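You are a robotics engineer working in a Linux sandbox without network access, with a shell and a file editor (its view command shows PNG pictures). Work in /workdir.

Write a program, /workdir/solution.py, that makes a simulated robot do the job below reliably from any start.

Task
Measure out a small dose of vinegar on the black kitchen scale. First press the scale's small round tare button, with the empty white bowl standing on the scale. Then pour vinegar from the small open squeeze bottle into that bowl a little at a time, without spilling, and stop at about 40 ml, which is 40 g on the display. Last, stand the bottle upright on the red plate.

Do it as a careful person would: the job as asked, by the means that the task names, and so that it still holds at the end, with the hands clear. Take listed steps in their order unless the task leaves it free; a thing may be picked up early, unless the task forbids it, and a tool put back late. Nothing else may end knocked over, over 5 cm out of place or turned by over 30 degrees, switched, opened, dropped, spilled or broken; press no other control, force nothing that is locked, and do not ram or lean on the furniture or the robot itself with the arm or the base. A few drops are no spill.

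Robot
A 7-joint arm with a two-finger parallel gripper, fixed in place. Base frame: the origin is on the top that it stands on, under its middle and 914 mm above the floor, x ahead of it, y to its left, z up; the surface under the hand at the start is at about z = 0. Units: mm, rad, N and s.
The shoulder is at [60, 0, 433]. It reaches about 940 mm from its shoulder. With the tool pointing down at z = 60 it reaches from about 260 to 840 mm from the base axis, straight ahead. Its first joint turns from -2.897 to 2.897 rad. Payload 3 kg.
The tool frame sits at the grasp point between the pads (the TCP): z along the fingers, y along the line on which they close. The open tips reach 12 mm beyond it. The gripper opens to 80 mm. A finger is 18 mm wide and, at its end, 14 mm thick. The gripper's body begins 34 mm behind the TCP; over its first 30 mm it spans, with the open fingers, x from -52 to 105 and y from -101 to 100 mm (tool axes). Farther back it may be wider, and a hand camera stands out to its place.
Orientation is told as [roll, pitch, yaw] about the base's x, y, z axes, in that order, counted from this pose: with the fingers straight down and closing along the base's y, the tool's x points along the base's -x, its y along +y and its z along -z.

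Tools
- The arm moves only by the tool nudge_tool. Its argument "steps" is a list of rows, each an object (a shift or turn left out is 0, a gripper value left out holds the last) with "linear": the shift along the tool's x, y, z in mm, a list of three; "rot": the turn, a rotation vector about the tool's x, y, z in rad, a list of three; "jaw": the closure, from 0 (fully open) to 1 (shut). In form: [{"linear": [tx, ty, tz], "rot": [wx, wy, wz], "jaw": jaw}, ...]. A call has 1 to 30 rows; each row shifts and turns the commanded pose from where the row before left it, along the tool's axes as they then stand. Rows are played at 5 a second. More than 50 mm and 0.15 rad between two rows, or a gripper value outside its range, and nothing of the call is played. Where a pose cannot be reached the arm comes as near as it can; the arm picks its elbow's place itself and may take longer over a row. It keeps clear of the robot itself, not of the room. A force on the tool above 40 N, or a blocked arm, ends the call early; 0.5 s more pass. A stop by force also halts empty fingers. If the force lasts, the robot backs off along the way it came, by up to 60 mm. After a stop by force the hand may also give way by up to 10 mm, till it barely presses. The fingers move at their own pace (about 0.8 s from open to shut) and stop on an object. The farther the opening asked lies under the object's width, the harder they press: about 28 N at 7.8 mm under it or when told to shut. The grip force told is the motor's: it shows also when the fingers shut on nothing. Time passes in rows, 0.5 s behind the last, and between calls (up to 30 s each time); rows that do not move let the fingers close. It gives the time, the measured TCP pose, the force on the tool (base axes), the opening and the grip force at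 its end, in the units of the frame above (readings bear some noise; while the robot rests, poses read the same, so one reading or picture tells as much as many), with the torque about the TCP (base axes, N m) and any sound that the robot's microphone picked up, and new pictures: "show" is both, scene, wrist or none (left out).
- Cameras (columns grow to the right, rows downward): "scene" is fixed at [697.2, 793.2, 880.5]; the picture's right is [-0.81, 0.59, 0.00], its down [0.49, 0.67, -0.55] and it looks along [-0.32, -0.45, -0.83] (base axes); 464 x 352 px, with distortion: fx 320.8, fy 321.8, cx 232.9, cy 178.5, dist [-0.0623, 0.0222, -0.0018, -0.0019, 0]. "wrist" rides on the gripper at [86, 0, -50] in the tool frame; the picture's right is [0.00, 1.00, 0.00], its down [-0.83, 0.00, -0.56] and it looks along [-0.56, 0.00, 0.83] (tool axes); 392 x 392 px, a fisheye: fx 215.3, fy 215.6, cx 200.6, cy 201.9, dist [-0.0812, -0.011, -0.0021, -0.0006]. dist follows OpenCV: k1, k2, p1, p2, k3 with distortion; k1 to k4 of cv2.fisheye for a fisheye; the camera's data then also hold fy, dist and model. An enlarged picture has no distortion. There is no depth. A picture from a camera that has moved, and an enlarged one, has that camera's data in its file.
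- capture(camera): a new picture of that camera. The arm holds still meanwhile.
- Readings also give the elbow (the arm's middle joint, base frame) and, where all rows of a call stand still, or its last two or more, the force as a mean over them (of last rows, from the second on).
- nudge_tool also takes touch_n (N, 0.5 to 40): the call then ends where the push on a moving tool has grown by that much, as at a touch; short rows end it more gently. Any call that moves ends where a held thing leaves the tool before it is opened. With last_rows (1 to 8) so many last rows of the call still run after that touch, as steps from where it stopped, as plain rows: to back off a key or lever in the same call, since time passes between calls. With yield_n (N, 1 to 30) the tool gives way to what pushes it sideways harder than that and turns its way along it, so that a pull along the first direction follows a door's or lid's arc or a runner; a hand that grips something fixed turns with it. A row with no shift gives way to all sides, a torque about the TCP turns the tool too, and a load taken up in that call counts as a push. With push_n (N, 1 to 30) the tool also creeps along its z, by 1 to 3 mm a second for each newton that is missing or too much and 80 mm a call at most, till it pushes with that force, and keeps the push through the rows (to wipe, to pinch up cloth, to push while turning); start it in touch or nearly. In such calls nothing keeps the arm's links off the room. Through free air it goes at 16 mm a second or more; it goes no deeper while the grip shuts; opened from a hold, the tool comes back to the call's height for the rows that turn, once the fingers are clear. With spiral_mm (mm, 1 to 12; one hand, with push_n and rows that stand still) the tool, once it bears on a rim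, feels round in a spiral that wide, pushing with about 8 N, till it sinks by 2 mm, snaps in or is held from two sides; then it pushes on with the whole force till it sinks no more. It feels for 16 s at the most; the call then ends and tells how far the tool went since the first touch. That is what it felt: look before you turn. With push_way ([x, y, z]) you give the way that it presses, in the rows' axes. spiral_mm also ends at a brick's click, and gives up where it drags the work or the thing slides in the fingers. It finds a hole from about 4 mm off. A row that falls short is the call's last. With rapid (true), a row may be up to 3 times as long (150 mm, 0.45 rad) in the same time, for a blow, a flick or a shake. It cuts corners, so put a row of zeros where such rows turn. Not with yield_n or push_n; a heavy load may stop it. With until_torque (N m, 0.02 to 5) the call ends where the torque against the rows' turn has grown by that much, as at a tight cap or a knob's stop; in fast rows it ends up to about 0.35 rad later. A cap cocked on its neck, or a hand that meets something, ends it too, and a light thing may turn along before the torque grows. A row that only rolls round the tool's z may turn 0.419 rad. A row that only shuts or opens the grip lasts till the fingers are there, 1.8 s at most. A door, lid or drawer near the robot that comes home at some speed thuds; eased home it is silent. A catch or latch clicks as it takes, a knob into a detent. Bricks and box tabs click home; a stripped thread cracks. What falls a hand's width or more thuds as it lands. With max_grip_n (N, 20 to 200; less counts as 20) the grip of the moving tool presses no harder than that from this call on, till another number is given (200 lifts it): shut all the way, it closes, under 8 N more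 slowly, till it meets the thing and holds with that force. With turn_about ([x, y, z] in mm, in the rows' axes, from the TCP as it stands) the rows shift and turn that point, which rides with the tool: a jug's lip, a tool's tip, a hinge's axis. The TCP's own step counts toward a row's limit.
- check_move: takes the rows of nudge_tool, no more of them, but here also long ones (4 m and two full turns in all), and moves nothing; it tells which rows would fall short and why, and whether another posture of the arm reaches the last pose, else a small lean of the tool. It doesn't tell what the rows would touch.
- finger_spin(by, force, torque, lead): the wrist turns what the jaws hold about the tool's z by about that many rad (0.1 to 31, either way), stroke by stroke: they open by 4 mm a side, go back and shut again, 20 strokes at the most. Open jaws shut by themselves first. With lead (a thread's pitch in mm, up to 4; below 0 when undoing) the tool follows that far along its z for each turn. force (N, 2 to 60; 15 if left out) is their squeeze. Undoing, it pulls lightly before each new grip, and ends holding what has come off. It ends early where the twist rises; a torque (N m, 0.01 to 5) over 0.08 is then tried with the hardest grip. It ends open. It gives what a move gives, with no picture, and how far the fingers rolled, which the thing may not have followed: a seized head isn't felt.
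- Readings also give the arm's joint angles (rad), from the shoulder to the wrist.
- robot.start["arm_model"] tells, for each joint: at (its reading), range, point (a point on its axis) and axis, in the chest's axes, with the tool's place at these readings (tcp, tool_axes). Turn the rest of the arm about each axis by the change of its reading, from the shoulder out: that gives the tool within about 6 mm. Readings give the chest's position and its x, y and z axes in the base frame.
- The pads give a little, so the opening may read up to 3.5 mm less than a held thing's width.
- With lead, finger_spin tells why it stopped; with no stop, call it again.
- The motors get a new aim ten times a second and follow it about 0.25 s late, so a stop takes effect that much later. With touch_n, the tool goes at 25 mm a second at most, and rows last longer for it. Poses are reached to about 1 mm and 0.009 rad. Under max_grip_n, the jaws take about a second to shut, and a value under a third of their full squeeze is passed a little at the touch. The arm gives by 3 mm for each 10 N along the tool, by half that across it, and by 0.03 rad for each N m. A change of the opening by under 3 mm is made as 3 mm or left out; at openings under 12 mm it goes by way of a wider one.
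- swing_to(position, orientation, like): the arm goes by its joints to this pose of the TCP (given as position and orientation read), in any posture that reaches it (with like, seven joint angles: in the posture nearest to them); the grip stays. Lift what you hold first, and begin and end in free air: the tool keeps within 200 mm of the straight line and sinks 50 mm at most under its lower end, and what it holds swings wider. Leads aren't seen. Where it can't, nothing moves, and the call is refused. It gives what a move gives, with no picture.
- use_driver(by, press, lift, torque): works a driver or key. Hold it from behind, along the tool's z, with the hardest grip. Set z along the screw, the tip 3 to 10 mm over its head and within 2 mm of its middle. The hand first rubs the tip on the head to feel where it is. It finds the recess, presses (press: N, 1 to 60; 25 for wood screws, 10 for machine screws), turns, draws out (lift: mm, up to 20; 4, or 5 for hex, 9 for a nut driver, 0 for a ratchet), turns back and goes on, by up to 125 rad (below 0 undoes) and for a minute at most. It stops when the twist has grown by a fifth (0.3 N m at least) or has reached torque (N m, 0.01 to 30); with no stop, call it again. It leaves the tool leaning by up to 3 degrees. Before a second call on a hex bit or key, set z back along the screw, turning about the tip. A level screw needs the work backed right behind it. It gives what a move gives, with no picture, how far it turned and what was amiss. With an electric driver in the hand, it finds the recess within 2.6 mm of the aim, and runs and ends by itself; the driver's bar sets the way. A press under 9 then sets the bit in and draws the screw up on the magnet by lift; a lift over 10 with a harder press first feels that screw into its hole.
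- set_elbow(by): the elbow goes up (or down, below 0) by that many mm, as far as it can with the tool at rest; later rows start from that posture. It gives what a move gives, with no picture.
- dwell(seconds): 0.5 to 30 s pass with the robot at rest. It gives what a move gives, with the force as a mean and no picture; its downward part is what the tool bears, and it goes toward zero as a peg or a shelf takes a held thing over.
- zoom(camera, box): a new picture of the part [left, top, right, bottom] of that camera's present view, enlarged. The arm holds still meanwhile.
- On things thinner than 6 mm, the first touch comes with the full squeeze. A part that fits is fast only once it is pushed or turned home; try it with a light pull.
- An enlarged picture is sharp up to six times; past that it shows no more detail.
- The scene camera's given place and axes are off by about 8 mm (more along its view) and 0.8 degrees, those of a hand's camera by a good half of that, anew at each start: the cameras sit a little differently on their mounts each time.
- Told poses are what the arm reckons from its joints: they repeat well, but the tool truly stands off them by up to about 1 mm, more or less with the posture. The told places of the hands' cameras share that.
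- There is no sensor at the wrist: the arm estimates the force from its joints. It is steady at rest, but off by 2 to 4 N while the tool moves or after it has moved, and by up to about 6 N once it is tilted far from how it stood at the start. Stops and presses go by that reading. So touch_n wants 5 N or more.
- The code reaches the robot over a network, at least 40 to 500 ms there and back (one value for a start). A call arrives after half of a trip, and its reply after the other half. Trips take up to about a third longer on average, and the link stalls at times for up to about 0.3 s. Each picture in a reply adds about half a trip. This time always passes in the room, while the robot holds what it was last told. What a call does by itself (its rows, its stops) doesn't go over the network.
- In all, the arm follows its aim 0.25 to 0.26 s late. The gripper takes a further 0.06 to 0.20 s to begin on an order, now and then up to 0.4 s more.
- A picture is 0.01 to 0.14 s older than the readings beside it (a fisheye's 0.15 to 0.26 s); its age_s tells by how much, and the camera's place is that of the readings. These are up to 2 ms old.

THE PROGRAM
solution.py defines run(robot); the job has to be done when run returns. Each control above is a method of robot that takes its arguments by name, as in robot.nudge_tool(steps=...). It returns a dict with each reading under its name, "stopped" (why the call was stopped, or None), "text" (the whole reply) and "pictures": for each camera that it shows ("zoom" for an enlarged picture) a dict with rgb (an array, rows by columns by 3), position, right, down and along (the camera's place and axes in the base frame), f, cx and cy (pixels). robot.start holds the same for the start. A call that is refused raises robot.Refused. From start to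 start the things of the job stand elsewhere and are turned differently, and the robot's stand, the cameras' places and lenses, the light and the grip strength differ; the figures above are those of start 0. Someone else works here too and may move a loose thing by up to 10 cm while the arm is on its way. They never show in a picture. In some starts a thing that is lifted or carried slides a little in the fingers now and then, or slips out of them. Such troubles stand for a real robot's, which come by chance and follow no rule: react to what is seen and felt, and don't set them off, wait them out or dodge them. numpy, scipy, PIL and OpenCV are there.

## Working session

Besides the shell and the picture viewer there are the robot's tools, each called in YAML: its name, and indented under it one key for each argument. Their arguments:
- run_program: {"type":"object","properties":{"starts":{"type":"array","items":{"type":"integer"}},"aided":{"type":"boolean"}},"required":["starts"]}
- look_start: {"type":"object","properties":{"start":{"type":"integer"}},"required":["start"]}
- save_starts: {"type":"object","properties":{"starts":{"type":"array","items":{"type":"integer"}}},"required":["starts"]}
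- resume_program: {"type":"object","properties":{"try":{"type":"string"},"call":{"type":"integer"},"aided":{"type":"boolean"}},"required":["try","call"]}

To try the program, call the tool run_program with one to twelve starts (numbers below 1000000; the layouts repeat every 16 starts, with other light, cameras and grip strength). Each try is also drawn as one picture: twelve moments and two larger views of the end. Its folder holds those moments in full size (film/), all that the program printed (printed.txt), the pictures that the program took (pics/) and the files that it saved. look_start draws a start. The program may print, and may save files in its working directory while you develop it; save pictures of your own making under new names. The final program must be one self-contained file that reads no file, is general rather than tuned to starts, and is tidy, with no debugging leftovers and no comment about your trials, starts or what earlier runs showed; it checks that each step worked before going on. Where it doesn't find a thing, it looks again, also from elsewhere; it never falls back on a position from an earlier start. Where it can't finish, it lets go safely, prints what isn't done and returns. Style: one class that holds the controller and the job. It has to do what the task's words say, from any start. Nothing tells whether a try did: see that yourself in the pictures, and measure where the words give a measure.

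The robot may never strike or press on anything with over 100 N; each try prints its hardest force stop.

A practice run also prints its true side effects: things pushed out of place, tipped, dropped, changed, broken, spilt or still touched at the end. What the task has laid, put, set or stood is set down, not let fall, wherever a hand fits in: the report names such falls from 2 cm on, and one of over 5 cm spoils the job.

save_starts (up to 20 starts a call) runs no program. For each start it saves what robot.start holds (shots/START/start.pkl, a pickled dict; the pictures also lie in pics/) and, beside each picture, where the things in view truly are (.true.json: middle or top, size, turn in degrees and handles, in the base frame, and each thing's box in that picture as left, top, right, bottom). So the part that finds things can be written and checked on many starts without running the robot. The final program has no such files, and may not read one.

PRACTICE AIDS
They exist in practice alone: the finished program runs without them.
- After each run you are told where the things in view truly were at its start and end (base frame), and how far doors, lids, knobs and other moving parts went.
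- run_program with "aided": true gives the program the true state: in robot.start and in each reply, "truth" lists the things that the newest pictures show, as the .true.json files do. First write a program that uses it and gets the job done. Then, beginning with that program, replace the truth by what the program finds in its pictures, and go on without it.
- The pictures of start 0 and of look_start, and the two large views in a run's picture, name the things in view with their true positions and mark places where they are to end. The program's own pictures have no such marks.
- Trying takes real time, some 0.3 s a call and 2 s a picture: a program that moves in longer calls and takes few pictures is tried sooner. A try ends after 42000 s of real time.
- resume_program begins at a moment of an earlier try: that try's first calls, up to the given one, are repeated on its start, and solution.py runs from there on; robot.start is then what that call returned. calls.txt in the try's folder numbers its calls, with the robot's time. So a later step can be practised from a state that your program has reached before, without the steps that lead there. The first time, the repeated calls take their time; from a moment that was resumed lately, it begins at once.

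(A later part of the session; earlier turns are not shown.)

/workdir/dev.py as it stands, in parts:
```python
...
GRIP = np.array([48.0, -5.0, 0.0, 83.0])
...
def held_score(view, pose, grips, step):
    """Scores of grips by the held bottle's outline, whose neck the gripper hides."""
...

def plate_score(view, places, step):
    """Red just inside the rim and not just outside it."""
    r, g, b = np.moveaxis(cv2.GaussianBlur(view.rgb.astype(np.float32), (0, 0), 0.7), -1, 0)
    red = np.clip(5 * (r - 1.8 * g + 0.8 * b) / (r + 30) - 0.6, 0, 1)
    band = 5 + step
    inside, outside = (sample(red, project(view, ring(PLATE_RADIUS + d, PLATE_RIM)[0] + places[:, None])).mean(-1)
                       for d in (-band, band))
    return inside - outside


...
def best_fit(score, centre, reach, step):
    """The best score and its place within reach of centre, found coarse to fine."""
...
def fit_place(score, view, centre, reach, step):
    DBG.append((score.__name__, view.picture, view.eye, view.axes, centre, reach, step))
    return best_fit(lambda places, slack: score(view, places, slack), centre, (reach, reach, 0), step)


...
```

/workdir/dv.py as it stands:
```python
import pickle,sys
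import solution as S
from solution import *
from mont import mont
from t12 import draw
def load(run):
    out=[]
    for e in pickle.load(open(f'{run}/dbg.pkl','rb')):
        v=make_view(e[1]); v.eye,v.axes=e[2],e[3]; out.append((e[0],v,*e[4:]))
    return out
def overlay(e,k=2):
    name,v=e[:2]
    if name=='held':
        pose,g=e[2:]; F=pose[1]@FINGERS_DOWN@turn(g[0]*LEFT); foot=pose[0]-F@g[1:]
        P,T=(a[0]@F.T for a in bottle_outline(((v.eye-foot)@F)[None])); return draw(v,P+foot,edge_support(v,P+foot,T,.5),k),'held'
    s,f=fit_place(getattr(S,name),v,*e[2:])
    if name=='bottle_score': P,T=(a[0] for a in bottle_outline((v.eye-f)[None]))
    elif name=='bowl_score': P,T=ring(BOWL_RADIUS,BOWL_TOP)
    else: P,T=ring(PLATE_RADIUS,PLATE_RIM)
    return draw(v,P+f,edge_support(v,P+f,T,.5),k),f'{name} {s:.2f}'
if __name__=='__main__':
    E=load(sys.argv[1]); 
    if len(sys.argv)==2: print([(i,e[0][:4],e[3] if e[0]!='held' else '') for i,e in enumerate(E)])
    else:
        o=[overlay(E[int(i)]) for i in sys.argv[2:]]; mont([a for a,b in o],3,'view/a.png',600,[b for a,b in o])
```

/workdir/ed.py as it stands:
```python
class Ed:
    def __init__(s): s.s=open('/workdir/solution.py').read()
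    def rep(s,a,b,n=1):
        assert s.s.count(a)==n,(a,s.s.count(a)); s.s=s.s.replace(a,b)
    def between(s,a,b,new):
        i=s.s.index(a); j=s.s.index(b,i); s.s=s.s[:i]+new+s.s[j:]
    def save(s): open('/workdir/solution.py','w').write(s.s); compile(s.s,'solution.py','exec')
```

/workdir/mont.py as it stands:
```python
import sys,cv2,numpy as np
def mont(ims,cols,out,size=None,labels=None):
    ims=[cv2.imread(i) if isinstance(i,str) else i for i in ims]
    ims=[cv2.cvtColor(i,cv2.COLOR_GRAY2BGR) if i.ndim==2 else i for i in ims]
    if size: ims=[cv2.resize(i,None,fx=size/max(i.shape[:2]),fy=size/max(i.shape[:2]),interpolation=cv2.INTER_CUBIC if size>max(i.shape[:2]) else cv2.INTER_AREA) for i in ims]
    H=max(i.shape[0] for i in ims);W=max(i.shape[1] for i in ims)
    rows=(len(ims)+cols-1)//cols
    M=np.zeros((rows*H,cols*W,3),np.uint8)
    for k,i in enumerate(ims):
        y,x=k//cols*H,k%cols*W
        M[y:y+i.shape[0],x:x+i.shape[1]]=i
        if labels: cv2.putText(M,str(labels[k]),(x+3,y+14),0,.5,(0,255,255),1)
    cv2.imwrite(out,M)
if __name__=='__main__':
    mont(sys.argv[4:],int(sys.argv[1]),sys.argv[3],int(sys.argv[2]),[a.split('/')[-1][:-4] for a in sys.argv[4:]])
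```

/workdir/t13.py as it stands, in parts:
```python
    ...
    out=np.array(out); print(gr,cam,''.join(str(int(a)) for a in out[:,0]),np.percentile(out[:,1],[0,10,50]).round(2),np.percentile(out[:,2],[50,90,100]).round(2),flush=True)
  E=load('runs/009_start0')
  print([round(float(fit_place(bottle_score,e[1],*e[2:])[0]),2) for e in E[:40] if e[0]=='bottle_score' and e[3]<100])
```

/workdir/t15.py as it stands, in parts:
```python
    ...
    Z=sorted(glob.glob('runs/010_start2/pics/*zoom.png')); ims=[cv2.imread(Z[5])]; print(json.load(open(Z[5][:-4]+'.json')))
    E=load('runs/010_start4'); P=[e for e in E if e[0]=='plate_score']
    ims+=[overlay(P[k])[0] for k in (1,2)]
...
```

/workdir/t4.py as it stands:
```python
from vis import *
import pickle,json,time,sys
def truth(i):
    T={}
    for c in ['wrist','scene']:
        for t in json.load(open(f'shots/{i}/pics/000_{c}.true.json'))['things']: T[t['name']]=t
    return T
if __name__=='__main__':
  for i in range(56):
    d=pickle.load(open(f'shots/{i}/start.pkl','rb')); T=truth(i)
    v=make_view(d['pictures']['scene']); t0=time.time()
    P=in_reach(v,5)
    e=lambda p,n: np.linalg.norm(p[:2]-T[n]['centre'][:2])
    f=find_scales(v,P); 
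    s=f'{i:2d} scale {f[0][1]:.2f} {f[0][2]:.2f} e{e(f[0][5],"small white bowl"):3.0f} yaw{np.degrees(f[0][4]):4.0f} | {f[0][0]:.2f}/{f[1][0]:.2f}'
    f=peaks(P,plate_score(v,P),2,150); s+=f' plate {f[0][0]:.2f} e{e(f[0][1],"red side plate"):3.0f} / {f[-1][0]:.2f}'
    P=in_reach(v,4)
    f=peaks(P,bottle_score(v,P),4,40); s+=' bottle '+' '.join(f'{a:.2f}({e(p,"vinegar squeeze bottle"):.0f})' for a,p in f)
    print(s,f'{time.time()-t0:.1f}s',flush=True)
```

View /workdir/view/a.png

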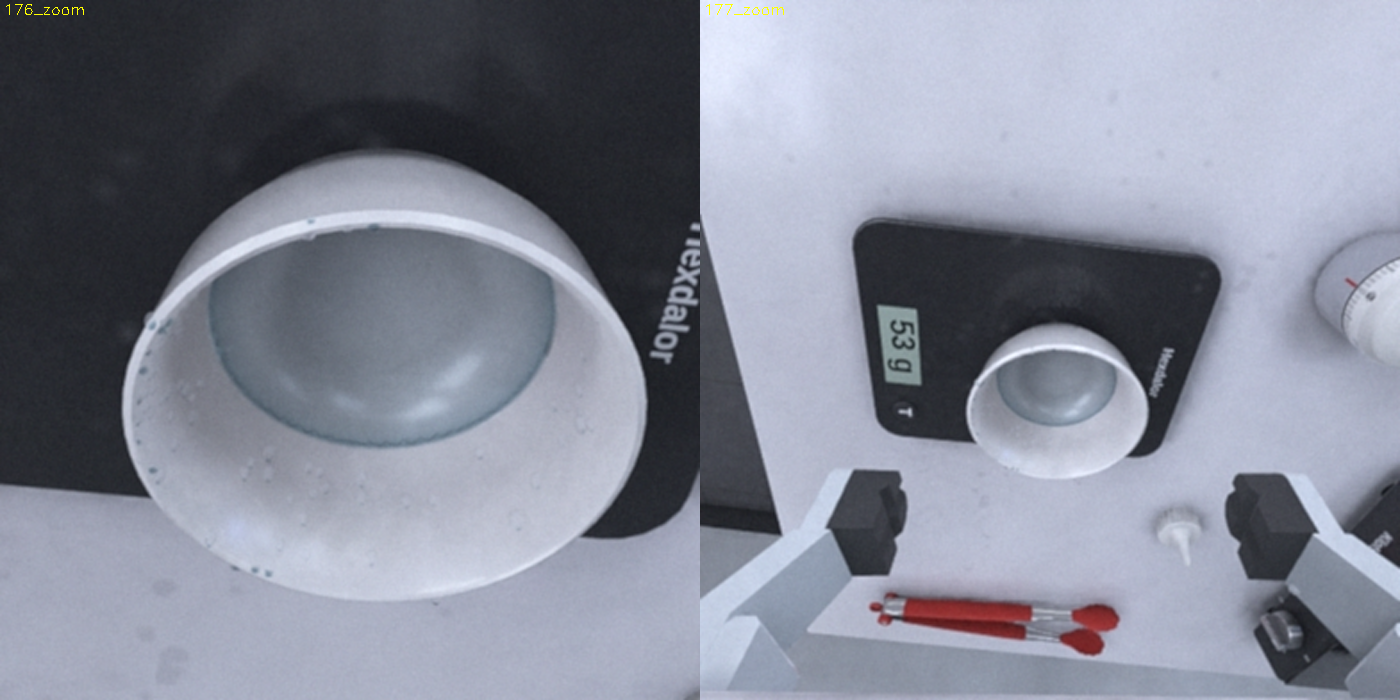

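```bash
cd /workdir && cp dev.py solution.py && cat > t20.py <<'EOF'
from dv import *
import re
orig=S.edge_field
def mk(mode):
    def edge_field(view, blur):
        key=(blur,mode)
        if key not in view.fields:
            image = cv2.GaussianBlur(np.sqrt(view.rgb.astype(np.float32)), (0, 0), 0.8 * blur)
            gx, gy = (cv2.Sobel(image, cv2.CV_32F, *order) for order in ((1, 0), (0, 1)))
            xx, yy, xy = (gx * gx).sum(2), (gy * gy).sum(2), (gx * gy).sum(2)
            grain = 3 * np.percentile(xx + yy, 40) + 1e-3
            strongest = cv2.dilate(xx + yy, np.ones((2 * blur + 1,) * 2, np.uint8))
            strongest=mode*strongest+(1-mode)*(xx+yy)
            field = np.dstack([xx - yy, 2 * xy]) / (strongest + grain)[..., None]
            view.fields[key] = cv2.GaussianBlur(field.astype(np.float32), (0, 0), 0.6 * blur)
        return view.fields[key]
    return edge_field
if __name__=='__main__':
  for run in ['010_start1','010_start3','010_start4','009_start0']:
    try: E=load('runs/'+run)
    except Exception as ex: print(run,ex); continue
    print(run)
    T=re.findall(r'DBG truth \[(.*?)\] (\S+) (\S+)',open(f'runs/{run}/printed.txt').read()); k=0
    for i,e in enumerate(E):
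        out=[]
        for mode in (0,.25,1):
            S.edge_field=mk(mode)
            if e[0]=='held':
                s,g=best_fit(lambda grips, slack: held_score(e[1], e[2], grips, slack / 2),GRIP, (18, 9, 3, 21), 1.5)
                t=np.r_[48,np.array(T[k][0].split(),float)] if k<len(T) else GRIP
                s2,g2=best_fit(lambda grips, slack: held_score(e[1], e[2], grips, slack / 2),t, (1.5, 1.5, 3, 1.5), 1.5)
                out.append(f'{s:.2f} {g.round(0)} @{s2:.2f}')
            elif e[0]!='plate_score':
                s,f=fit_place(getattr(S,e[0]),e[1],*e[2:]); out.append(f'{s:.2f} {f.round(1)[:2]}')
        if e[0]=='held': out.append(str(T[k]) if k<len(T) else ''); k+=1
        if out and k<14: print(i,e[0][:4],e[3] if e[0]!='held' else '',' | '.join(out))
EOF
python3 t20.py 2>&1 | cut -c1-190
```

```text
010_start1
0 bott 24 0.67 [384.1 461.5] | 0.55 [384.1 461.5] | 0.42 [384.1 461.5]
1 bowl 40 0.69 [520.6 652. ] | 0.61 [520.6 652.5] | 0.50 [520.6 652.5]
2 bott 30 0.55 [384.5 454.4] | 0.45 [384.5 454.4] | 0.35 [384.5 454.4]
3 bott 130 0.41 [384.6 455. ] | 0.36 [384.6 455. ] | 0.28 [384.6 455. ]
4 bott 30 0.53 [383.9 455.4] | 0.43 [383.9 455.4] | 0.32 [384.2 455. ]
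5 bott 30 0.51 [383.9 454.6] | 0.42 [383.9 454.6] | 0.32 [383.9 454.6]
6 bott 130 0.41 [386.2 456. ] | 0.35 [386.2 455. ] | 0.27 [386.2 455. ]
7 bott 30 0.56 [384.4 453.9] | 0.46 [384.4 454.2] | 0.35 [384.4 454.2]
9 bott 30 0.54 [384.8 453.9] | 0.45 [384.4 454.2] | 0.35 [384.4 453.9]
10 bott 130 0.48 [384.9 454.8] | 0.41 [384.9 454.2] | 0.33 [384.9 454.2]
11 bott 30 0.47 [384.1 456.1] | 0.38 [384.5 453.9] | 0.30 [384.5 453.9]
12 bott 30 0.51 [384.  455.4] | 0.42 [384.4 455. ] | 0.32 [384.4 455. ]
13 bott 130 0.40 [385.9 455.8] | 0.34 [385.4 455.2] | 0.26 [385.4 455.2]
14 bott 30 0.54 [384.2 454.9] | 0.45 [384.2 454.9] | 0.34 [384.2 454.9]
15 bott 30 0.50 [385.  453.8] | 0.42 [385.  453.8] | 0.32 [384.6 454.1]
16 bott 130 0.43 [385.2 454.9] | 0.37 [385.2 453.9] | 0.29 [385.2 453.9]
17 bott 30 0.49 [385.2 455. ] | 0.39 [385.2 454.6] | 0.29 [384.5 454.6]
18 bott 30 0.54 [384.2 455.2] | 0.44 [384.2 454.9] | 0.33 [384.2 454.9]
19 bott 130 0.39 [386.2 454.9] | 0.33 [385.8 454.9] | 0.26 [385.2 454.4]
20 bott 30 0.51 [384.5 454.8] | 0.43 [384.5 454.8] | 0.32 [384.5 454.8]
21 bott 30 0.52 [384.9 454. ] | 0.44 [384.9 454. ] | 0.34 [384.9 454. ]
22 bott 130 0.42 [385.  454.2] | 0.36 [385.  453.8] | 0.29 [385.  453.8]
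23 bott 30 0.50 [385.  454.5] | 0.42 [384.6 454.5] | 0.32 [384.2 454.5]
24 bott 3 0.56 [383.9 456.8] | 0.48 [382.4 459. ] | 0.38 [382. 459.]
25 held  0.57 [ 47. -11.   0.  78.] @0.61 | 0.48 [ 49. -12.   0.  77.] @0.50 | 0.38 [ 49. -11.   0.  77.] @0.38 | ('-5.8  0.2 82.2', '0', '0.1')
26 bowl 120 0.79 [520.1 654. ] | 0.67 [519.6 654. ] | 0.54 [519.6 654. ]
27 held  0.61 [45. -4.  0. 84.] @0.61 | 0.49 [47. -5.  0. 83.] @0.49 | 0.39 [54. -8. -0. 78.] @0.39 | ('-6.1 -0.  81.3', '1', '1.0')
28 held  0.68 [50. -9.  0. 84.] @0.68 | 0.55 [45. -6.  0. 87.] @0.56 | 0.44 [46. -6.  0. 86.] @0.40 | ('-6.2 -0.2 81.5', '38', '37.3')
29 held  0.61 [46. -5.  0. 84.] @0.64 | 0.53 [46. -5.  0. 84.] @0.55 | 0.44 [46. -6.  0. 84.] @0.44 | ('-5.9 -0.  81.6', '75', '75.4')
30 held  0.64 [49. -7.  0. 83.] @0.63 | 0.54 [49. -7.  0. 83.] @0.53 | 0.43 [49. -7.  0. 83.] @0.41 | ('-6.6 -0.3 82. ', '76', '76.1')
31 held  0.62 [51. -7.  0. 82.] @0.62 | 0.51 [51. -7.  0. 82.] @0.51 | 0.41 [50. -7.  0. 83.] @0.41 | ('-6.4  0.4 81.3', '80', '80.0')
32 held  0.67 [49. -8.  0. 83.] @0.68 | 0.56 [49. -8.  0. 83.] @0.56 | 0.44 [48. -8.  0. 83.] @0.44 | ('-7.5 -0.  81.5', '82', '82.0')
34 held  0.62 [41. -9.  0. 84.] @0.55 | 0.53 [41. -9.  0. 85.] @0.44 | 0.42 [41. -9.  0. 85.] @0.33 | ('-12.8   0.   84.2', '10', '2.1')
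36 held  0.72 [ 43. -10.   0.  85.] @0.69 | 0.61 [ 43. -10.   0.  85.] @0.53 | 0.48 [42. -9.  0. 86.] @0.41 | ('-12.6  -0.   84.5', '1', '6.8')
37 bott 30 0.71 [113.  352.8] | 0.60 [114.1 352.4] | 0.48 [114.1 352.4]
010_start3
0 bott 24 0.72 [466.1 373.9] | 0.52 [466.1 374.2] | 0.38 [466.1 374.2]
1 bott 24 0.30 [448.  670.6] | 0.22 [452.5 666.5] | 0.18 [454.4 661.6]
2 bott 24 0.36 [585.8 702.5] | 0.27 [585.  703.2] | 0.21 [585.  703.2]
3 bott 24 0.30 [543.9 744.6] | 0.24 [544.2 745. ] | 0.18 [548.4 742. ]
4 bott 24 0.21 [ 396.2 -594.2] | 0.16 [ 397.4 -594.6] | 0.12 [ 395.5 -598. ]
5 bowl 40 0.70 [522.3 654.3] | 0.61 [521.8 655.3] | 0.52 [521.8 655.8]
6 bott 30 0.58 [454.1 345.4] | 0.47 [454.1 345.4] | 0.37 [454.1 345.4]
7 bott 30 0.59 [454.9 344.6] | 0.49 [454.9 344.6] | 0.38 [454.5 345. ]
9 bott 30 0.52 [455.6 342.8] | 0.42 [454.5 344.2] | 0.32 [454.5 344.2]
10 bott 130 0.49 [455. 344.] | 0.42 [455. 344.] | 0.33 [455.  344.5]
11 bott 30 0.52 [455.8 343.4] | 0.42 [455.4 343.8] | 0.32 [454.2 344.5]
12 bott 3 0.49 [452.4 349.4] | 0.39 [452.4 349.4] | 0.29 [452.4 349.4]
13 held  0.73 [45. -5.  1. 87.] @0.72 | 0.60 [45. -5.  1. 86.] @0.59 | 0.46 [45. -5.  1. 86.] @0.45 | ('-4.6 -0.5 82.9', '0', '0.3')
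14 bowl 120 0.80 [518.8 656.3] | 0.68 [517.8 654.8] | 0.55 [517.8 654.8]
15 held  0.70 [46. -6.  1. 87.] @0.70 | 0.60 [47. -7.  1. 86.] @0.59 | 0.49 [47. -7.  1. 86.] @0.48 | ('-5.  -0.6 84.2', '0', '0.1')
16 held  0.78 [49. -8.  2. 86.] @0.77 | 0.64 [48. -6.  2. 86.] @0.64 | 0.51 [48. -6.  2. 86.] @0.51 | ('-4.2  0.  84.6', '42', '41.7')
17 held  0.74 [48. -8.  0. 86.] @0.73 | 0.64 [49. -8.  0. 86.] @0.63 | 0.51 [48. -8.  0. 86.] @0.50 | ('-4.6 -0.5 84.5', '74', '74.2')
18 held  0.74 [47. -7.  1. 87.] @0.74 | 0.65 [48. -8.  1. 86.] @0.64 | 0.52 [48. -8.  1. 86.] @0.51 | ('-4.2 -0.4 83.8', '75', '75.3')
19 held  0.78 [46. -6.  1. 88.] @0.75 | 0.66 [48. -8.  1. 86.] @0.65 | 0.54 [48. -8.  1. 86.] @0.53 | ('-4.5  0.1 83.6', '77', '77.3')
20 held  0.77 [48. -7.  0. 87.] @0.76 | 0.66 [49. -8.  0. 87.] @0.66 | 0.54 [48. -8.  0. 86.] @0.53 | ('-4.5 -0.5 83.6', '79', '79.7')
21 held  0.78 [46. -6.  1. 88.] @0.77 | 0.67 [46. -6.  1. 88.] @0.66 | 0.51 [50. -9.  0. 86.] @0.53 | ('-4.  -0.3 83.9', '81', '81.4')
23 held  0.75 [47. -6.  1. 84.] @0.75 | 0.66 [47. -6.  1. 84.] @0.65 | 0.54 [47. -6.  1. 84.] @0.53 | ('-4.8  0.4 84.7', '3', '2.2')
25 held  0.80 [44. -4.  1. 87.] @0.78 | 0.65 [49. -7.  1. 83.] @0.65 | 0.52 [45. -5.  1. 86.] @0.50 | ('-4.5 -0.3 83.7', '3', '2.2')
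26 bott 30 0.70 [240.2 446.9] | 0.60 [240.2 446.9] | 0.47 [240.2 446.9]
010_start4
0 bott 24 0.63 [341.8 284.8] | 0.46 [341.8 284.8] | 0.32 [341.8 284.8]
1 bott 24 0.32 [496.8 620. ] | 0.25 [497.1 618.9] | 0.20 [496.8 618.9]
2 bott 24 0.20 [ 176.4 -391.9] | 0.16 [ 175.2 -393.8] | 0.14 [ 175.2 -393.8]
3 bott 24 0.19 [ 173.9 -362.2] | 0.16 [ 174.2 -362.2] | 0.13 [ 174.2 -362.2]
4 bott 24 0.20 [ 173.1 -297.8] | 0.15 [ 173.9 -298.5] | 0.13 [ 173.9 -298.1]
5 bowl 40 0.84 [448.8 585.6] | 0.68 [448.8 585.1] | 0.54 [448.8 585.1]
6 bott 30 0.64 [346.2 274.2] | 0.51 [346.6 273.9] | 0.39 [347.  273.5]
7 bott 30 0.63 [346.2 273.5] | 0.51 [346.2 273.9] | 0.39 [346.6 273.9]
9 bott 30 0.65 [346.2 274.6] | 0.53 [347.4 274.2] | 0.41 [347.4 274.2]
10 bott 3 0.63 [347.4 274.2] | 0.48 [347.4 274.2] | 0.36 [347.4 274.2]
11 held  0.81 [46. -4.  1. 84.] @0.81 | 0.65 [48. -6.  1. 82.] @0.68 | 0.51 [48. -6.  1. 82.] @0.54 | ('-3.8  0.  84. ', '0', '0.1')
12 bowl 120 0.82 [450.3 586.1] | 0.66 [448.8 584.1] | 0.53 [449.3 584.1]
13 held  0.77 [46. -3.  2. 84.] @0.78 | 0.64 [46. -3.  2. 84.] @0.63 | 0.49 [46. -3.  2. 84.] @0.48 | ('-3.7  0.2 83. ', '0', '0.1')
14 held  0.80 [47. -5.  1. 84.] @0.80 | 0.67 [48. -5.  1. 84.] @0.66 | 0.52 [48. -5.  1. 84.] @0.51 | ('-3.5 -0.4 83.6', '42', '41.9')
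15 held  0.80 [48. -4.  1. 83.] @0.80 | 0.69 [48. -4.  1. 83.] @0.69 | 0.56 [48. -4.  1. 83.] @0.56 | ('-3.4 -0.3 83.9', '77', '76.9')
16 held  0.78 [46. -4.  1. 85.] @0.78 | 0.67 [49. -4.  1. 83.] @0.66 | 0.54 [49. -5.  1. 83.] @0.53 | ('-3.8 -0.5 83.7', '77', '77.5')
17 held  0.79 [46. -4.  1. 85.] @0.79 | 0.66 [48. -5.  1. 84.] @0.66 | 0.53 [48. -4.  1. 84.] @0.53 | ('-4.2 -0.3 84.3', '80', '79.9')
18 held  0.79 [47. -4.  1. 83.] @0.79 | 0.68 [48. -4.  1. 83.] @0.69 | 0.55 [48. -4.  1. 83.] @0.56 | ('-4.4 -0.1 84.2', '82', '82.6')
20 held  0.66 [47. -5.  1. 89.] @0.65 | 0.53 [48. -6.  1. 89.] @0.52 | 0.41 [51. -7.  2. 87.] @0.42 | ('-5.   0.3 87.6', '2', '0.2')
24 held  0.60 [ 52. -11.   1.  89.] @0.60 | 0.48 [50. -8.  1. 89.] @0.48 | 0.37 [51. -6.  1. 87.] @0.36 | ('-5.1 -0.1 87.9', '1', '2.7')
28 held  0.61 [49. -6.  2. 89.] @0.61 | 0.49 [52. -8.  1. 88.] @0.48 | 0.40 [53. -8.  1. 88.] @0.37 | ('-5.1 -0.2 87.7', '1', '2.7')
32 held  0.62 [ 52. -10.   2.  89.] @0.61 | 0.51 [55. -9.  1. 86.] @0.48 | 0.41 [54. -8.  1. 86.] @0.37 | ('-4.2 -0.3 88.4', '1', '2.8')
36 held  0.59 [ 52. -11.   2.  89.] @0.61 | 0.51 [51. -7.  1. 88.] @0.48 | 0.42 [54. -8.  1. 86.] @0.35 | ('-4.6  0.2 88. ', '1', '2.7')
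40 held  0.60 [52. -8.  1. 88.] @0.60 | 0.52 [54. -9.  1. 86.] @0.50 | 0.44 [54. -9.  1. 86.] @0.36 | ('-5.  -0.1 87.9', '1', '2.6')
009_start0
0 bott 24 0.67 [556.6 420.1] | 0.54 [556.6 420.1] | 0.41 [556.6 420.1]
1 bowl 40 0.68 [521. 654.] | 0.62 [521. 654.] | 0.52 [521. 654.]
2 bott 30 0.70 [551.8 413.8] | 0.60 [551.4 413.8] | 0.48 [551.4 413.8]
3 bott 30 0.72 [551.4 413.8] | 0.61 [551.4 413.8] | 0.49 [551.8 413.4]
5 bott 30 0.68 [552.1 414.5] | 0.61 [552.1 414.5] | 0.50 [552.1 414.5]
6 bott 3 0.50 [551.8 417.1] | 0.40 [551.8 417.1] | 0.31 [551.8 417.1]
7 held  0.62 [49. -6.  2. 84.] @0.63 | 0.55 [48. -6.  2. 84.] @0.55 | 0.44 [48. -6.  2. 84.] @0.44 | 
8 held  0.73 [48. -5.  2. 84.] @0.73 | 0.64 [49. -6.  2. 84.] @0.64 | 0.51 [49. -6.  2. 84.] @0.51 | 
9 bowl 120 0.83 [518.5 655. ] | 0.68 [518.5 655.5] | 0.53 [519.  655.5]
10 held  0.74 [45. -3.  2. 86.] @0.74 | 0.64 [46. -3.  2. 85.] @0.64 | 0.53 [46. -3.  2. 85.] @0.53 | 
11 held  0.81 [45. -4.  1. 86.] @0.79 | 0.68 [46. -4.  1. 86.] @0.66 | 0.53 [46. -4.  1. 86.] @0.51 | 
12 held  0.78 [48. -5.  1. 84.] @0.78 | 0.70 [48. -5.  1. 84.] @0.70 | 0.59 [48. -5.  1. 84.] @0.59 | 
13 held  0.76 [45. -2.  1. 88.] @0.74 | 0.66 [48. -5.  1. 85.] @0.66 | 0.56 [48. -5.  1. 84.] @0.56 | 
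14 held  0.77 [47. -5.  1. 87.] @0.74 | 0.67 [47. -5.  1. 87.] @0.66 | 0.56 [50. -6.  1. 84.] @0.56 | 
16 held  0.78 [43. -4.  2. 87.] @0.74 | 0.65 [44. -4.  2. 87.] @0.63 | 0.51 [45. -5.  2. 86.] @0.50 | 
18 held  0.74 [45. -4.  1. 85.] @0.74 | 0.64 [46. -4.  1. 86.] @0.64 | 0.55 [48. -5.  2. 84.] @0.55 | 
20 bott 30 0.67 [346.6 320. ] | 0.57 [346.6 320. ] | 0.45 [347. 320.]
21 bott 130 0.63 [349. 319.] | 0.57 [348.5 319.5] | 0.46 [348.5 319.5]
22 bott 30 0.68 [347.8 319.5] | 0.56 [347.4 319.9] | 0.43 [347.  320.2]
23 bott 30 0.70 [347.8 319.2] | 0.59 [347.  319.6] | 0.46 [346.6 320. ]
24 bott 130 0.65 [349.  318.5] | 0.58 [348.5 319. ] | 0.49 [348.5 319. ]
25 bott 30 0.71 [347.2 320. ] | 0.59 [346.9 320. ] | 0.46 [346.9 320. ]
26 bott 24 0.18 [410.5 -15.4] | 0.17 [410.5 -15.4] | 0.15 [410.5 -15.4]
27 bott 24 0.32 [348.8 729.1] | 0.27 [348.8 729.1] | 0.22 [348.8 729.1]
28 bott 24 0.32 [530.  669.9] | 0.28 [530.  669.5] | 0.23 [530.  669.5]
29 bott 24 0.17 [ 296.4 -242. ] | 0.15 [ 296.4 -241.6] | 0.12 [ 296.4 -241.6]
30 bott 24 0.23 [ -82.9 -344. ] | 0.17 [-111.  -355.6] | 0.14 [-111.  -354.9]
31 bott 24 0.73 [344.4 325.4] | 0.60 [344.8 324.2] | 0.47 [344.8 323.9]
32 bott 24 0.18 [487.8 769.5] | 0.13 [488.9 790.5] | 0.11 [488.9 789.8]
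33 bott 30 0.76 [344.8 324.6] | 0.62 [345.1 323.9] | 0.49 [345.1 323.9]
34 bott 130 0.68 [345.5 324.9] | 0.62 [346.  323.9] | 0.51 [346.  323.4]
35 bott 30 0.75 [344.4 325.1] | 0.63 [345.1 323.6] | 0.50 [345.1 323.6]
37 bott 30 0.72 [345.1 324.8] | 0.59 [345.5 324.4] | 0.47 [345.9 324. ]
38 bott 130 0.65 [344.9 326.2] | 0.54 [345.4 325.2] | 0.42 [345.9 324.2]
39 bott 30 0.70 [344.6 325.6] | 0.56 [345.  324.9] | 0.42 [345.4 324.1]
40 bott 3 0.42 [344.6 326.4] | 0.33 [343.9 327.1] | 0.27 [342.  327.9]
41 bott 30 0.73 [345.  325.2] | 0.57 [345.4 324.5] | 0.44 [345.8 324.1]
42 bott 130 0.68 [345.6 325.1] | 0.57 [345.6 325.1] | 0.46 [346.1 324.1]
43 bott 30 0.73 [345.1 325.6] | 0.59 [345.5 324.9] | 0.46 [345.9 324.1]
44 bott 3 0.42 [344.8 326. ] | 0.34 [344.4 326.8] | 0.28 [341.8 328.2]
45 bott 30 0.69 [345.5 325.6] | 0.55 [345.9 324.9] | 0.42 [346.2 324.5]
46 bott 130 0.68 [345.1 326.1] | 0.57 [345.6 325.1] | 0.46 [346.1 324.6]
47 bott 30 0.70 [345.1 325. ] | 0.57 [345.5 324.6] | 0.43 [345.9 324.2]
48 bott 3 0.41 [345.1 326.5] | 0.33 [344.4 326.9] | 0.27 [342.1 328. ]
49 bott 30 0.72 [345.1 325.4] | 0.57 [345.5 324.6] | 0.44 [345.9 324.2]
50 bott 130 0.67 [345.6 325.4] | 0.57 [345.6 324.9] | 0.45 [346.1 324.4]
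51 bott 30 0.75 [345.1 325.1] | 0.61 [345.5 324.4] | 0.47 [345.9 324. ]
52 bott 3 0.41 [344.4 327. ] | 0.34 [344.4 327. ] | 0.27 [341.8 328.1]
53 bott 30 0.75 [344.4 324.8] | 0.63 [344.8 324. ] | 0.49 [344.8 324. ]
54 bott 130 0.67 [345.1 325.1] | 0.60 [345.6 324.1] | 0.50 [346.1 323.6]
55 bott 30 0.74 [344.9 324.5] | 0.62 [344.9 324.1] | 0.49 [344.9 323.8]
57 bott 30 0.71 [344.9 325.6] | 0.56 [345.2 324.9] | 0.44 [345.6 324.5]
58 bott 130 0.68 [345.  326.1] | 0.57 [345.5 325.6] | 0.45 [346.  324.1]
59 bott 30 0.70 [345.  325.5] | 0.57 [345.4 324.8] | 0.44 [345.4 324.4]
60 bott 3 0.46 [344.6 326.6] | 0.38 [344.6 326.6] | 0.30 [344.2 326.2]
61 bott 30 0.71 [345.  325.5] | 0.56 [345.4 324.8] | 0.43 [345.4 324.4]
62 bott 130 0.65 [345.5 326. ] | 0.55 [346. 325.] | 0.44 [346.5 323.5]
63 bott 30 0.72 [345.4 324.9] | 0.57 [345.4 324.5] | 0.44 [345.8 324.1]
64 bott 30 0.74 [344.2 324.8] | 0.60 [345.  323.6] | 0.48 [345.  323.2]
65 bott 130 0.64 [346.  324.5] | 0.57 [346. 324.] | 0.47 [346.  323.5]
66 bott 30 0.75 [344.  325.6] | 0.62 [344.8 324.1] | 0.49 [344.8 323.8]
67 bott 30 0.68 [345.5 324.9] | 0.55 [345.5 324.9] | 0.42 [345.9 324.1]
68 bott 130 0.66 [345.5 325.8] | 0.55 [345.5 325.8] | 0.43 [346.  324.2]
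69 bott 30 0.71 [345.4 324.8] | 0.58 [345.8 324.4] | 0.45 [345.8 324. ]
70 bott 3 0.42 [344.6 327. ] | 0.34 [344.2 327. ] | 0.27 [344.2 326.6]
71 bott 30 0.71 [345.  325.1] | 0.57 [345.8 323.6] | 0.44 [345.8 323.6]
72 bott 130 0.64 [345.5 325.5] | 0.55 [346. 324.] | 0.45 [346. 324.]
73 bott 30 0.71 [344.6 325.5] | 0.57 [345.  324.8] | 0.43 [345.4 324. ]
74 bott 3 0.40 [344.2 327.4] | 0.33 [341.6 328.5] | 0.27 [342.  328.1]
75 bott 30 0.75 [344.2 325.5] | 0.61 [344.6 324.8] | 0.47 [345.  324.4]
76 bott 130 0.64 [346.  324.9] | 0.57 [346.  324.9] | 0.48 [346.  324.4]
77 bott 30 0.75 [344.  325.8] | 0.60 [344.8 324.6] | 0.47 [345.1 323.9]
79 bott 30 0.69 [344.8 325.4] | 0.55 [345.1 324.2] | 0.42 [345.1 324.2]
80 bott 130 0.67 [345.5 325.2] | 0.57 [345.5 324.8] | 0.46 [346.  323.8]
81 bott 30 0.69 [345.  324.8] | 0.56 [345.4 324.4] | 0.43 [345.4 324. ]
82 bott 3 0.43 [344.6 326.6] | 0.35 [344.6 326.6] | 0.27 [341.6 328.1]
83 bott 30 0.69 [345.  325.5] | 0.56 [345.4 324.4] | 0.43 [345.8 324. ]
84 bott 130 0.68 [345.5 325.1] | 0.58 [345.5 325.1] | 0.47 [346.  324.1]
85 bott 30 0.71 [344.8 325.5] | 0.57 [345.1 324.8] | 0.44 [345.5 324.4]
86 bott 30 0.73 [344.6 325.5] | 0.58 [345.4 323.6] | 0.46 [345.4 323.2]
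87 bott 130 0.63 [346.  324.6] | 0.56 [346.  324.1] | 0.46 [346.  324.1]
88 bott 30 0.75 [344.5 325.5] | 0.60 [344.9 324.4] | 0.47 [345.2 323.6]
89 bott 30 0.68 [346.  325.1] | 0.54 [346.  324.8] | 0.41 [346.8 323.6]
90 bott 130 0.64 [345.  326.1] | 0.53 [345.5 325.1] | 0.42 [346.  324.6]
91 bott 30 0.69 [344.5 325.9] | 0.54 [344.9 325.1] | 0.41 [345.2 324.8]
92 bott 3 0.43 [344.1 327.4] | 0.35 [343.8 327. ] | 0.28 [343.4 327.4]
93 bott 30 0.71 [344.9 325.1] | 0.57 [345.2 324.4] | 0.44 [345.6 324. ]
94 bott 130 0.68 [345.4 325.5] | 0.57 [345.9 324.5] | 0.45 [345.9 324. ]
95 bott 30 0.71 [345.  325.1] | 0.57 [345.4 324.4] | 0.44 [345.8 324. ]
96 bott 30 0.73 [344.5 325.1] | 0.60 [345.2 323.6] | 0.47 [345.2 323.2]
97 bott 130 0.65 [345.4 325. ] | 0.58 [345.4 324.5] | 0.48 [345.9 324. ]
98 bott 30 0.74 [344.1 325.2] | 0.60 [344.9 324.1] | 0.47 [344.9 324.1]
```

```bash
cd /workdir && python3 - <<'EOF'
from ed import Ed
e=Ed()
e.rep('''        strongest = cv2.dilate(xx + yy, np.ones((2 * blur + 1,) * 2, np.uint8))
        field = np.dstack([xx - yy, 2 * xy]) / (strongest + grain)[..., None]
''','''        field = np.dstack([xx - yy, 2 * xy]) / (xx + yy + grain)[..., None]
''')
e.save()
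EOF
cat > t21.py <<'EOF'
from dv import *
import re
from t4 import truth
for run in ['010_start1','010_start3','010_start4','009_start0']:
    E=load('runs/'+run); n=int(run.split('start')[1]); P=np.array(truth(n)['red side plate']['centre']); print(run,P, truth(n)['red side plate']['size'])
    k=0
    for i,e in enumerate(E):
        if e[0]=='plate_score' and k<5:
            k+=1; out=[]
            for R,H in ((90,28),(86,28),(86,24),(88,24),(88,20),(84,28)):
                S.PLATE_RADIUS,S.PLATE_RIM=R,H
                s,f=fit_place(S.plate_score,e[1],*e[2:]); out.append(f'{s:.2f} {(f-P).round()[:2]}')
            print(i,(e[1].eye-P).round(),' | '.join(out))
for run in ['010_start1','010_start3','010_start4','009_start0']:
    E=load('runs/'+run); G={l:GRIP for l in (.003,.006,.01)}
    T=re.findall(r'DBG truth \[(.*?)\] (\S+) (\S+)',open(f'runs/{run}/printed.txt').read()); k=0; print(run)
    for i,e in enumerate(E):
        if e[0]=='held' and k<11:
            out=[]
            for l in G:
                s,g=best_fit(lambda grips, slack: held_score(e[1], e[2], grips, slack / 2)-l*np.linalg.norm(grips-G[l],axis=1),G[l]*[1,1,0,1], (18, 9, 3, 21), 1.5)
                slid=(abs(g-G[l])[[0,1,3]]>3).any()
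                if slid: G[l]=g
                out.append(f'{s:.2f} {g.round(0)} {"S" if slid else " "}')
            print(i,' | '.join(out),T[k] if k<len(T) else ''); k+=1
EOF
python3 t21.py
```

```text
010_start1 [113. 352.  14.] [180.0, 180.0, 29.0]
8 [400. -82. 243.] 0.93 [14. -4.] | 0.86 [14. -4.] | 0.74 [ 8. -3.] | 0.88 [ 6. -3.] | 0.78 [ 1. -1.] | 0.70 [15. -4.]
33 [161. -90. 177.] 0.99 [5. 1.] | 0.97 [4. 1.] | 0.80 [0. 2.] | 0.97 [0. 3.] | 0.78 [-3.  4.] | 0.83 [4. 0.]
35 [ 97. -53.  99.] 0.74 [3. 0.] | 0.80 [3. 0.] | 0.77 [0. 2.] | 0.80 [-2.  2.] | 0.55 [-2.  2.] | 0.79 [3. 0.]
38 [ 201. -108.  247.] 0.87 [ 5. -2.] | 0.86 [ 5. -1.] | 0.77 [2. 0.] | 0.87 [2. 1.] | 0.81 [-1.  2.] | 0.72 [ 6. -2.]
010_start3 [241. 439.  14.] [180.0, 180.0, 29.0]
8 [ 301. -303.  246.] 0.92 [ 8. -1.] | 0.73 [10. -3.] | 0.62 [7. 0.] | 0.76 [5. 2.] | 0.65 [1. 6.] | 0.59 [13. -7.]
22 [ 139. -118.  179.] 0.89 [ 3. -1.] | 0.87 [1. 2.] | 0.74 [-1.  3.] | 0.86 [-2.  4.] | 0.72 [-4.  6.] | 0.75 [2. 0.]
24 [ 83. -69.  84.] 0.52 [-3.  9.] | 0.72 [-3.  4.] | 0.73 [-4.  5.] | 0.76 [-5.  7.] | 0.55 [-11.   5.] | 0.76 [-1.  3.]
27 [ 170. -138.  250.] 0.87 [ 5. -2.] | 0.86 [4. 0.] | 0.79 [2. 2.] | 0.87 [2. 3.] | 0.82 [-1.  4.] | 0.75 [ 5. -1.]
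010_start4 [ 64. 329.  14.] [180.0, 180.0, 29.0]
8 [ 376. -257.  241.] 0.65 [10. -5.] | 0.57 [12. -4.] | 0.53 [10.  1.] | 0.59 [5. 1.] | 0.53 [2. 4.] | 0.53 [17. -3.]
19 [167. -64. 178.] 0.77 [6. 3.] | 0.75 [4. 3.] | 0.62 [1. 3.] | 0.75 [0. 5.] | 0.60 [-3.  5.] | 0.63 [5. 2.]
21 [ 98. -31.  83.] 0.48 [-10.  10.] | 0.58 [-6. 10.] | 0.49 [-11.  13.] | 0.54 [-10.  10.] | 0.46 [-20.  -2.] | 0.59 [-4. 10.]
22 [150. -42. 179.] 0.86 [1. 4.] | 0.97 [0. 3.] | 0.81 [-2.  4.] | 0.96 [-3.  5.] | 0.78 [-5.  5.] | 0.85 [2. 3.]
23 [160. -52. 178.] 0.88 [7. 1.] | 0.88 [4. 3.] | 0.73 [1. 3.] | 0.87 [0. 4.] | 0.71 [-3.  4.] | 0.75 [4. 2.]
009_start0 [342. 326.  14.] [180.0, 180.0, 29.0]
4 [ 289. -123.  248.] 0.99 [ 9. -4.] | 0.95 [ 8. -3.] | 0.83 [ 4. -1.] | 0.97 [3. 0.] | 0.87 [-1.  1.] | 0.77 [10. -3.]
15 [  89. -155.  185.] 0.82 [ 3. -4.] | 0.82 [ 3. -3.] | 0.78 [1. 1.] | 0.82 [1. 1.] | 0.78 [-1.  5.] | 0.79 [ 3. -2.]
17 [ 47. -87. 120.] 0.78 [2. 0.] | 0.79 [2. 2.] | 0.78 [1. 2.] | 0.79 [2. 2.] | 0.71 [-1.  5.] | 0.79 [3. 0.]
19 [ 108. -201.  249.] 0.87 [ 4. -5.] | 0.86 [ 3. -3.] | 0.79 [1. 0.] | 0.86 [1. 1.] | 0.82 [-1.  3.] | 0.76 [ 3. -4.]
36 [ 112. -199.  244.] 0.86 [ 4. -6.] | 0.86 [ 3. -4.] | 0.81 [ 1. -1.] | 0.86 [1. 0.] | 0.84 [-1.  2.] | 0.78 [ 3. -5.]
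010_start1
25 0.54 [ 47. -11.   0.  78.] S | 0.52 [ 47. -11.   0.  78.] S | 0.57 [49. -7.  0. 82.]   ('-5.8  0.2 82.2', '0', '0.1')
27 0.58 [49. -7.  0. 83.] S | 0.56 [49. -7.  0. 83.] S | 0.59 [48. -5. -0. 83.]   ('-6.1 -0.  81.3', '1', '1.0')
28 0.68 [50. -9.  0. 84.]   | 0.67 [50. -9.  0. 84.]   | 0.64 [49. -8.  0. 84.] S ('-6.2 -0.2 81.5', '38', '37.3')
29 0.64 [49. -7.  0. 83.]   | 0.64 [49. -7.  0. 83.]   | 0.62 [48. -7.  0. 83.]   ('-5.9 -0.  81.6', '75', '75.4')
30 0.64 [49. -7.  0. 83.]   | 0.64 [49. -7.  0. 83.]   | 0.63 [50. -8.  0. 83.]   ('-6.6 -0.3 82. ', '76', '76.1')
31 0.61 [51. -7.  0. 82.]   | 0.60 [50. -7.  0. 83.]   | 0.59 [50. -7.  0. 83.]   ('-6.4  0.4 81.3', '80', '80.0')
32 0.67 [49. -8.  0. 83.]   | 0.67 [49. -8.  0. 83.]   | 0.67 [49. -8.  0. 83.]   ('-7.5 -0.  81.5', '82', '82.0')
34 0.60 [ 43. -10.   0.  84.] S | 0.58 [ 43. -10.   0.  84.] S | 0.55 [ 43. -10.   0.  84.] S ('-12.8   0.   84.2', '10', '2.1')
36 0.71 [ 43. -10.   0.  85.]   | 0.71 [ 43. -10.   0.  85.]   | 0.71 [ 43. -10.   0.  85.]   ('-12.6  -0.   84.5', '1', '6.8')
010_start3
13 0.72 [45. -5.  1. 86.] S | 0.70 [45. -5.  1. 86.] S | 0.68 [45. -5.  1. 86.] S ('-4.6 -0.5 82.9', '0', '0.3')
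15 0.68 [45. -5.  1. 87.]   | 0.69 [46. -6.  1. 87.]   | 0.69 [45. -6.  1. 87.]   ('-5.  -0.6 84.2', '0', '0.1')
16 0.76 [49. -8.  2. 86.] S | 0.75 [48. -7.  2. 86.]   | 0.74 [47. -6.  2. 86.]   ('-4.2  0.  84.6', '42', '41.7')
17 0.73 [48. -8.  0. 86.]   | 0.72 [46. -6.  1. 88.]   | 0.71 [46. -6.  1. 88.]   ('-4.6 -0.5 84.5', '74', '74.2')
18 0.74 [48. -8.  1. 87.]   | 0.73 [47. -7.  1. 87.]   | 0.72 [47. -7.  1. 87.]   ('-4.2 -0.4 83.8', '75', '75.3')
19 0.77 [47. -7.  1. 88.]   | 0.77 [46. -6.  1. 88.]   | 0.76 [46. -6.  1. 88.]   ('-4.5  0.1 83.6', '77', '77.3')
20 0.76 [48. -7.  0. 87.]   | 0.76 [46. -6.  1. 88.]   | 0.75 [46. -6.  1. 88.]   ('-4.5 -0.5 83.6', '79', '79.7')
21 0.77 [46. -6.  1. 88.]   | 0.77 [46. -6.  1. 88.]   | 0.77 [46. -6.  1. 88.]   ('-4.  -0.3 83.9', '81', '81.4')
23 0.75 [47. -6.  1. 84.]   | 0.74 [45. -6.  1. 86.]   | 0.74 [45. -6.  1. 86.]   ('-4.8  0.4 84.7', '3', '2.2')
25 0.78 [45. -5.  1. 87.] S | 0.79 [45. -5.  1. 87.]   | 0.79 [45. -5.  1. 87.]   ('-4.5 -0.3 83.7', '3', '2.2')
010_start4
11 0.80 [46. -4.  1. 84.]   | 0.80 [46. -4.  1. 84.]   | 0.79 [47. -4.  1. 83.]   ('-3.8  0.  84. ', '0', '0.1')
13 0.76 [46. -3.  2. 84.]   | 0.75 [46. -3.  2. 84.]   | 0.74 [46. -4.  1. 84.]   ('-3.7  0.2 83. ', '0', '0.1')
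14 0.79 [47. -5.  1. 84.]   | 0.79 [48. -5.  1. 84.]   | 0.78 [48. -5.  1. 84.]   ('-3.5 -0.4 83.6', '42', '41.9')
15 0.80 [48. -4.  1. 83.]   | 0.79 [48. -4.  1. 83.]   | 0.79 [48. -4.  1. 83.]   ('-3.4 -0.3 83.9', '77', '76.9')
16 0.77 [46. -4.  1. 85.]   | 0.76 [46. -4.  1. 85.]   | 0.76 [49. -4.  1. 83.]   ('-3.8 -0.5 83.7', '77', '77.5')
17 0.78 [47. -4.  1. 85.]   | 0.77 [48. -5.  1. 84.]   | 0.77 [48. -5.  1. 84.]   ('-4.2 -0.3 84.3', '80', '79.9')
18 0.78 [48. -4.  1. 83.]   | 0.78 [48. -4.  1. 83.]   | 0.77 [48. -4.  1. 83.]   ('-4.4 -0.1 84.2', '82', '82.6')
20 0.64 [47. -5.  1. 89.] S | 0.62 [47. -5.  1. 89.] S | 0.59 [47. -5.  1. 89.] S ('-5.   0.3 87.6', '2', '0.2')
24 0.59 [50. -8.  1. 89.]   | 0.59 [48. -5.  1. 89.]   | 0.58 [48. -5.  1. 89.]   ('-5.1 -0.1 87.9', '1', '2.7')
28 0.61 [49. -6.  2. 89.]   | 0.60 [49. -6.  2. 89.]   | 0.59 [49. -6.  2. 89.]   ('-5.1 -0.2 87.7', '1', '2.7')
32 0.60 [51. -9.  1. 89.] S | 0.59 [51. -9.  1. 89.] S | 0.59 [48. -5.  2. 90.]   ('-4.2 -0.3 88.4', '1', '2.8')
009_start0
7 0.61 [49. -6.  2. 84.]   | 0.61 [49. -6.  2. 84.]   | 0.60 [50. -6.  2. 83.]   
8 0.73 [48. -5.  2. 84.]   | 0.72 [48. -5.  2. 84.]   | 0.71 [48. -5.  2. 84.]   
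10 0.73 [46. -4.  2. 84.]   | 0.72 [46. -4.  2. 84.]   | 0.71 [46. -4.  2. 84.]   
11 0.79 [46. -4.  1. 86.] S | 0.78 [46. -4.  1. 86.]   | 0.76 [46. -4.  1. 86.]   
12 0.77 [48. -5.  1. 84.]   | 0.77 [48. -5.  1. 84.]   | 0.76 [48. -5.  1. 84.]   
13 0.75 [46. -4.  1. 87.]   | 0.73 [48. -6.  1. 85.]   | 0.72 [48. -6.  1. 85.]   
14 0.77 [46. -4.  1. 87.]   | 0.75 [47. -5.  1. 87.] S | 0.73 [48. -5.  1. 87.] S 
16 0.77 [44. -4.  2. 87.]   | 0.76 [44. -4.  2. 87.] S | 0.73 [44. -5.  2. 87.] S 
18 0.74 [45. -4.  1. 85.]   | 0.73 [44. -4.  1. 86.]   | 0.72 [45. -4.  1. 85.]   
```

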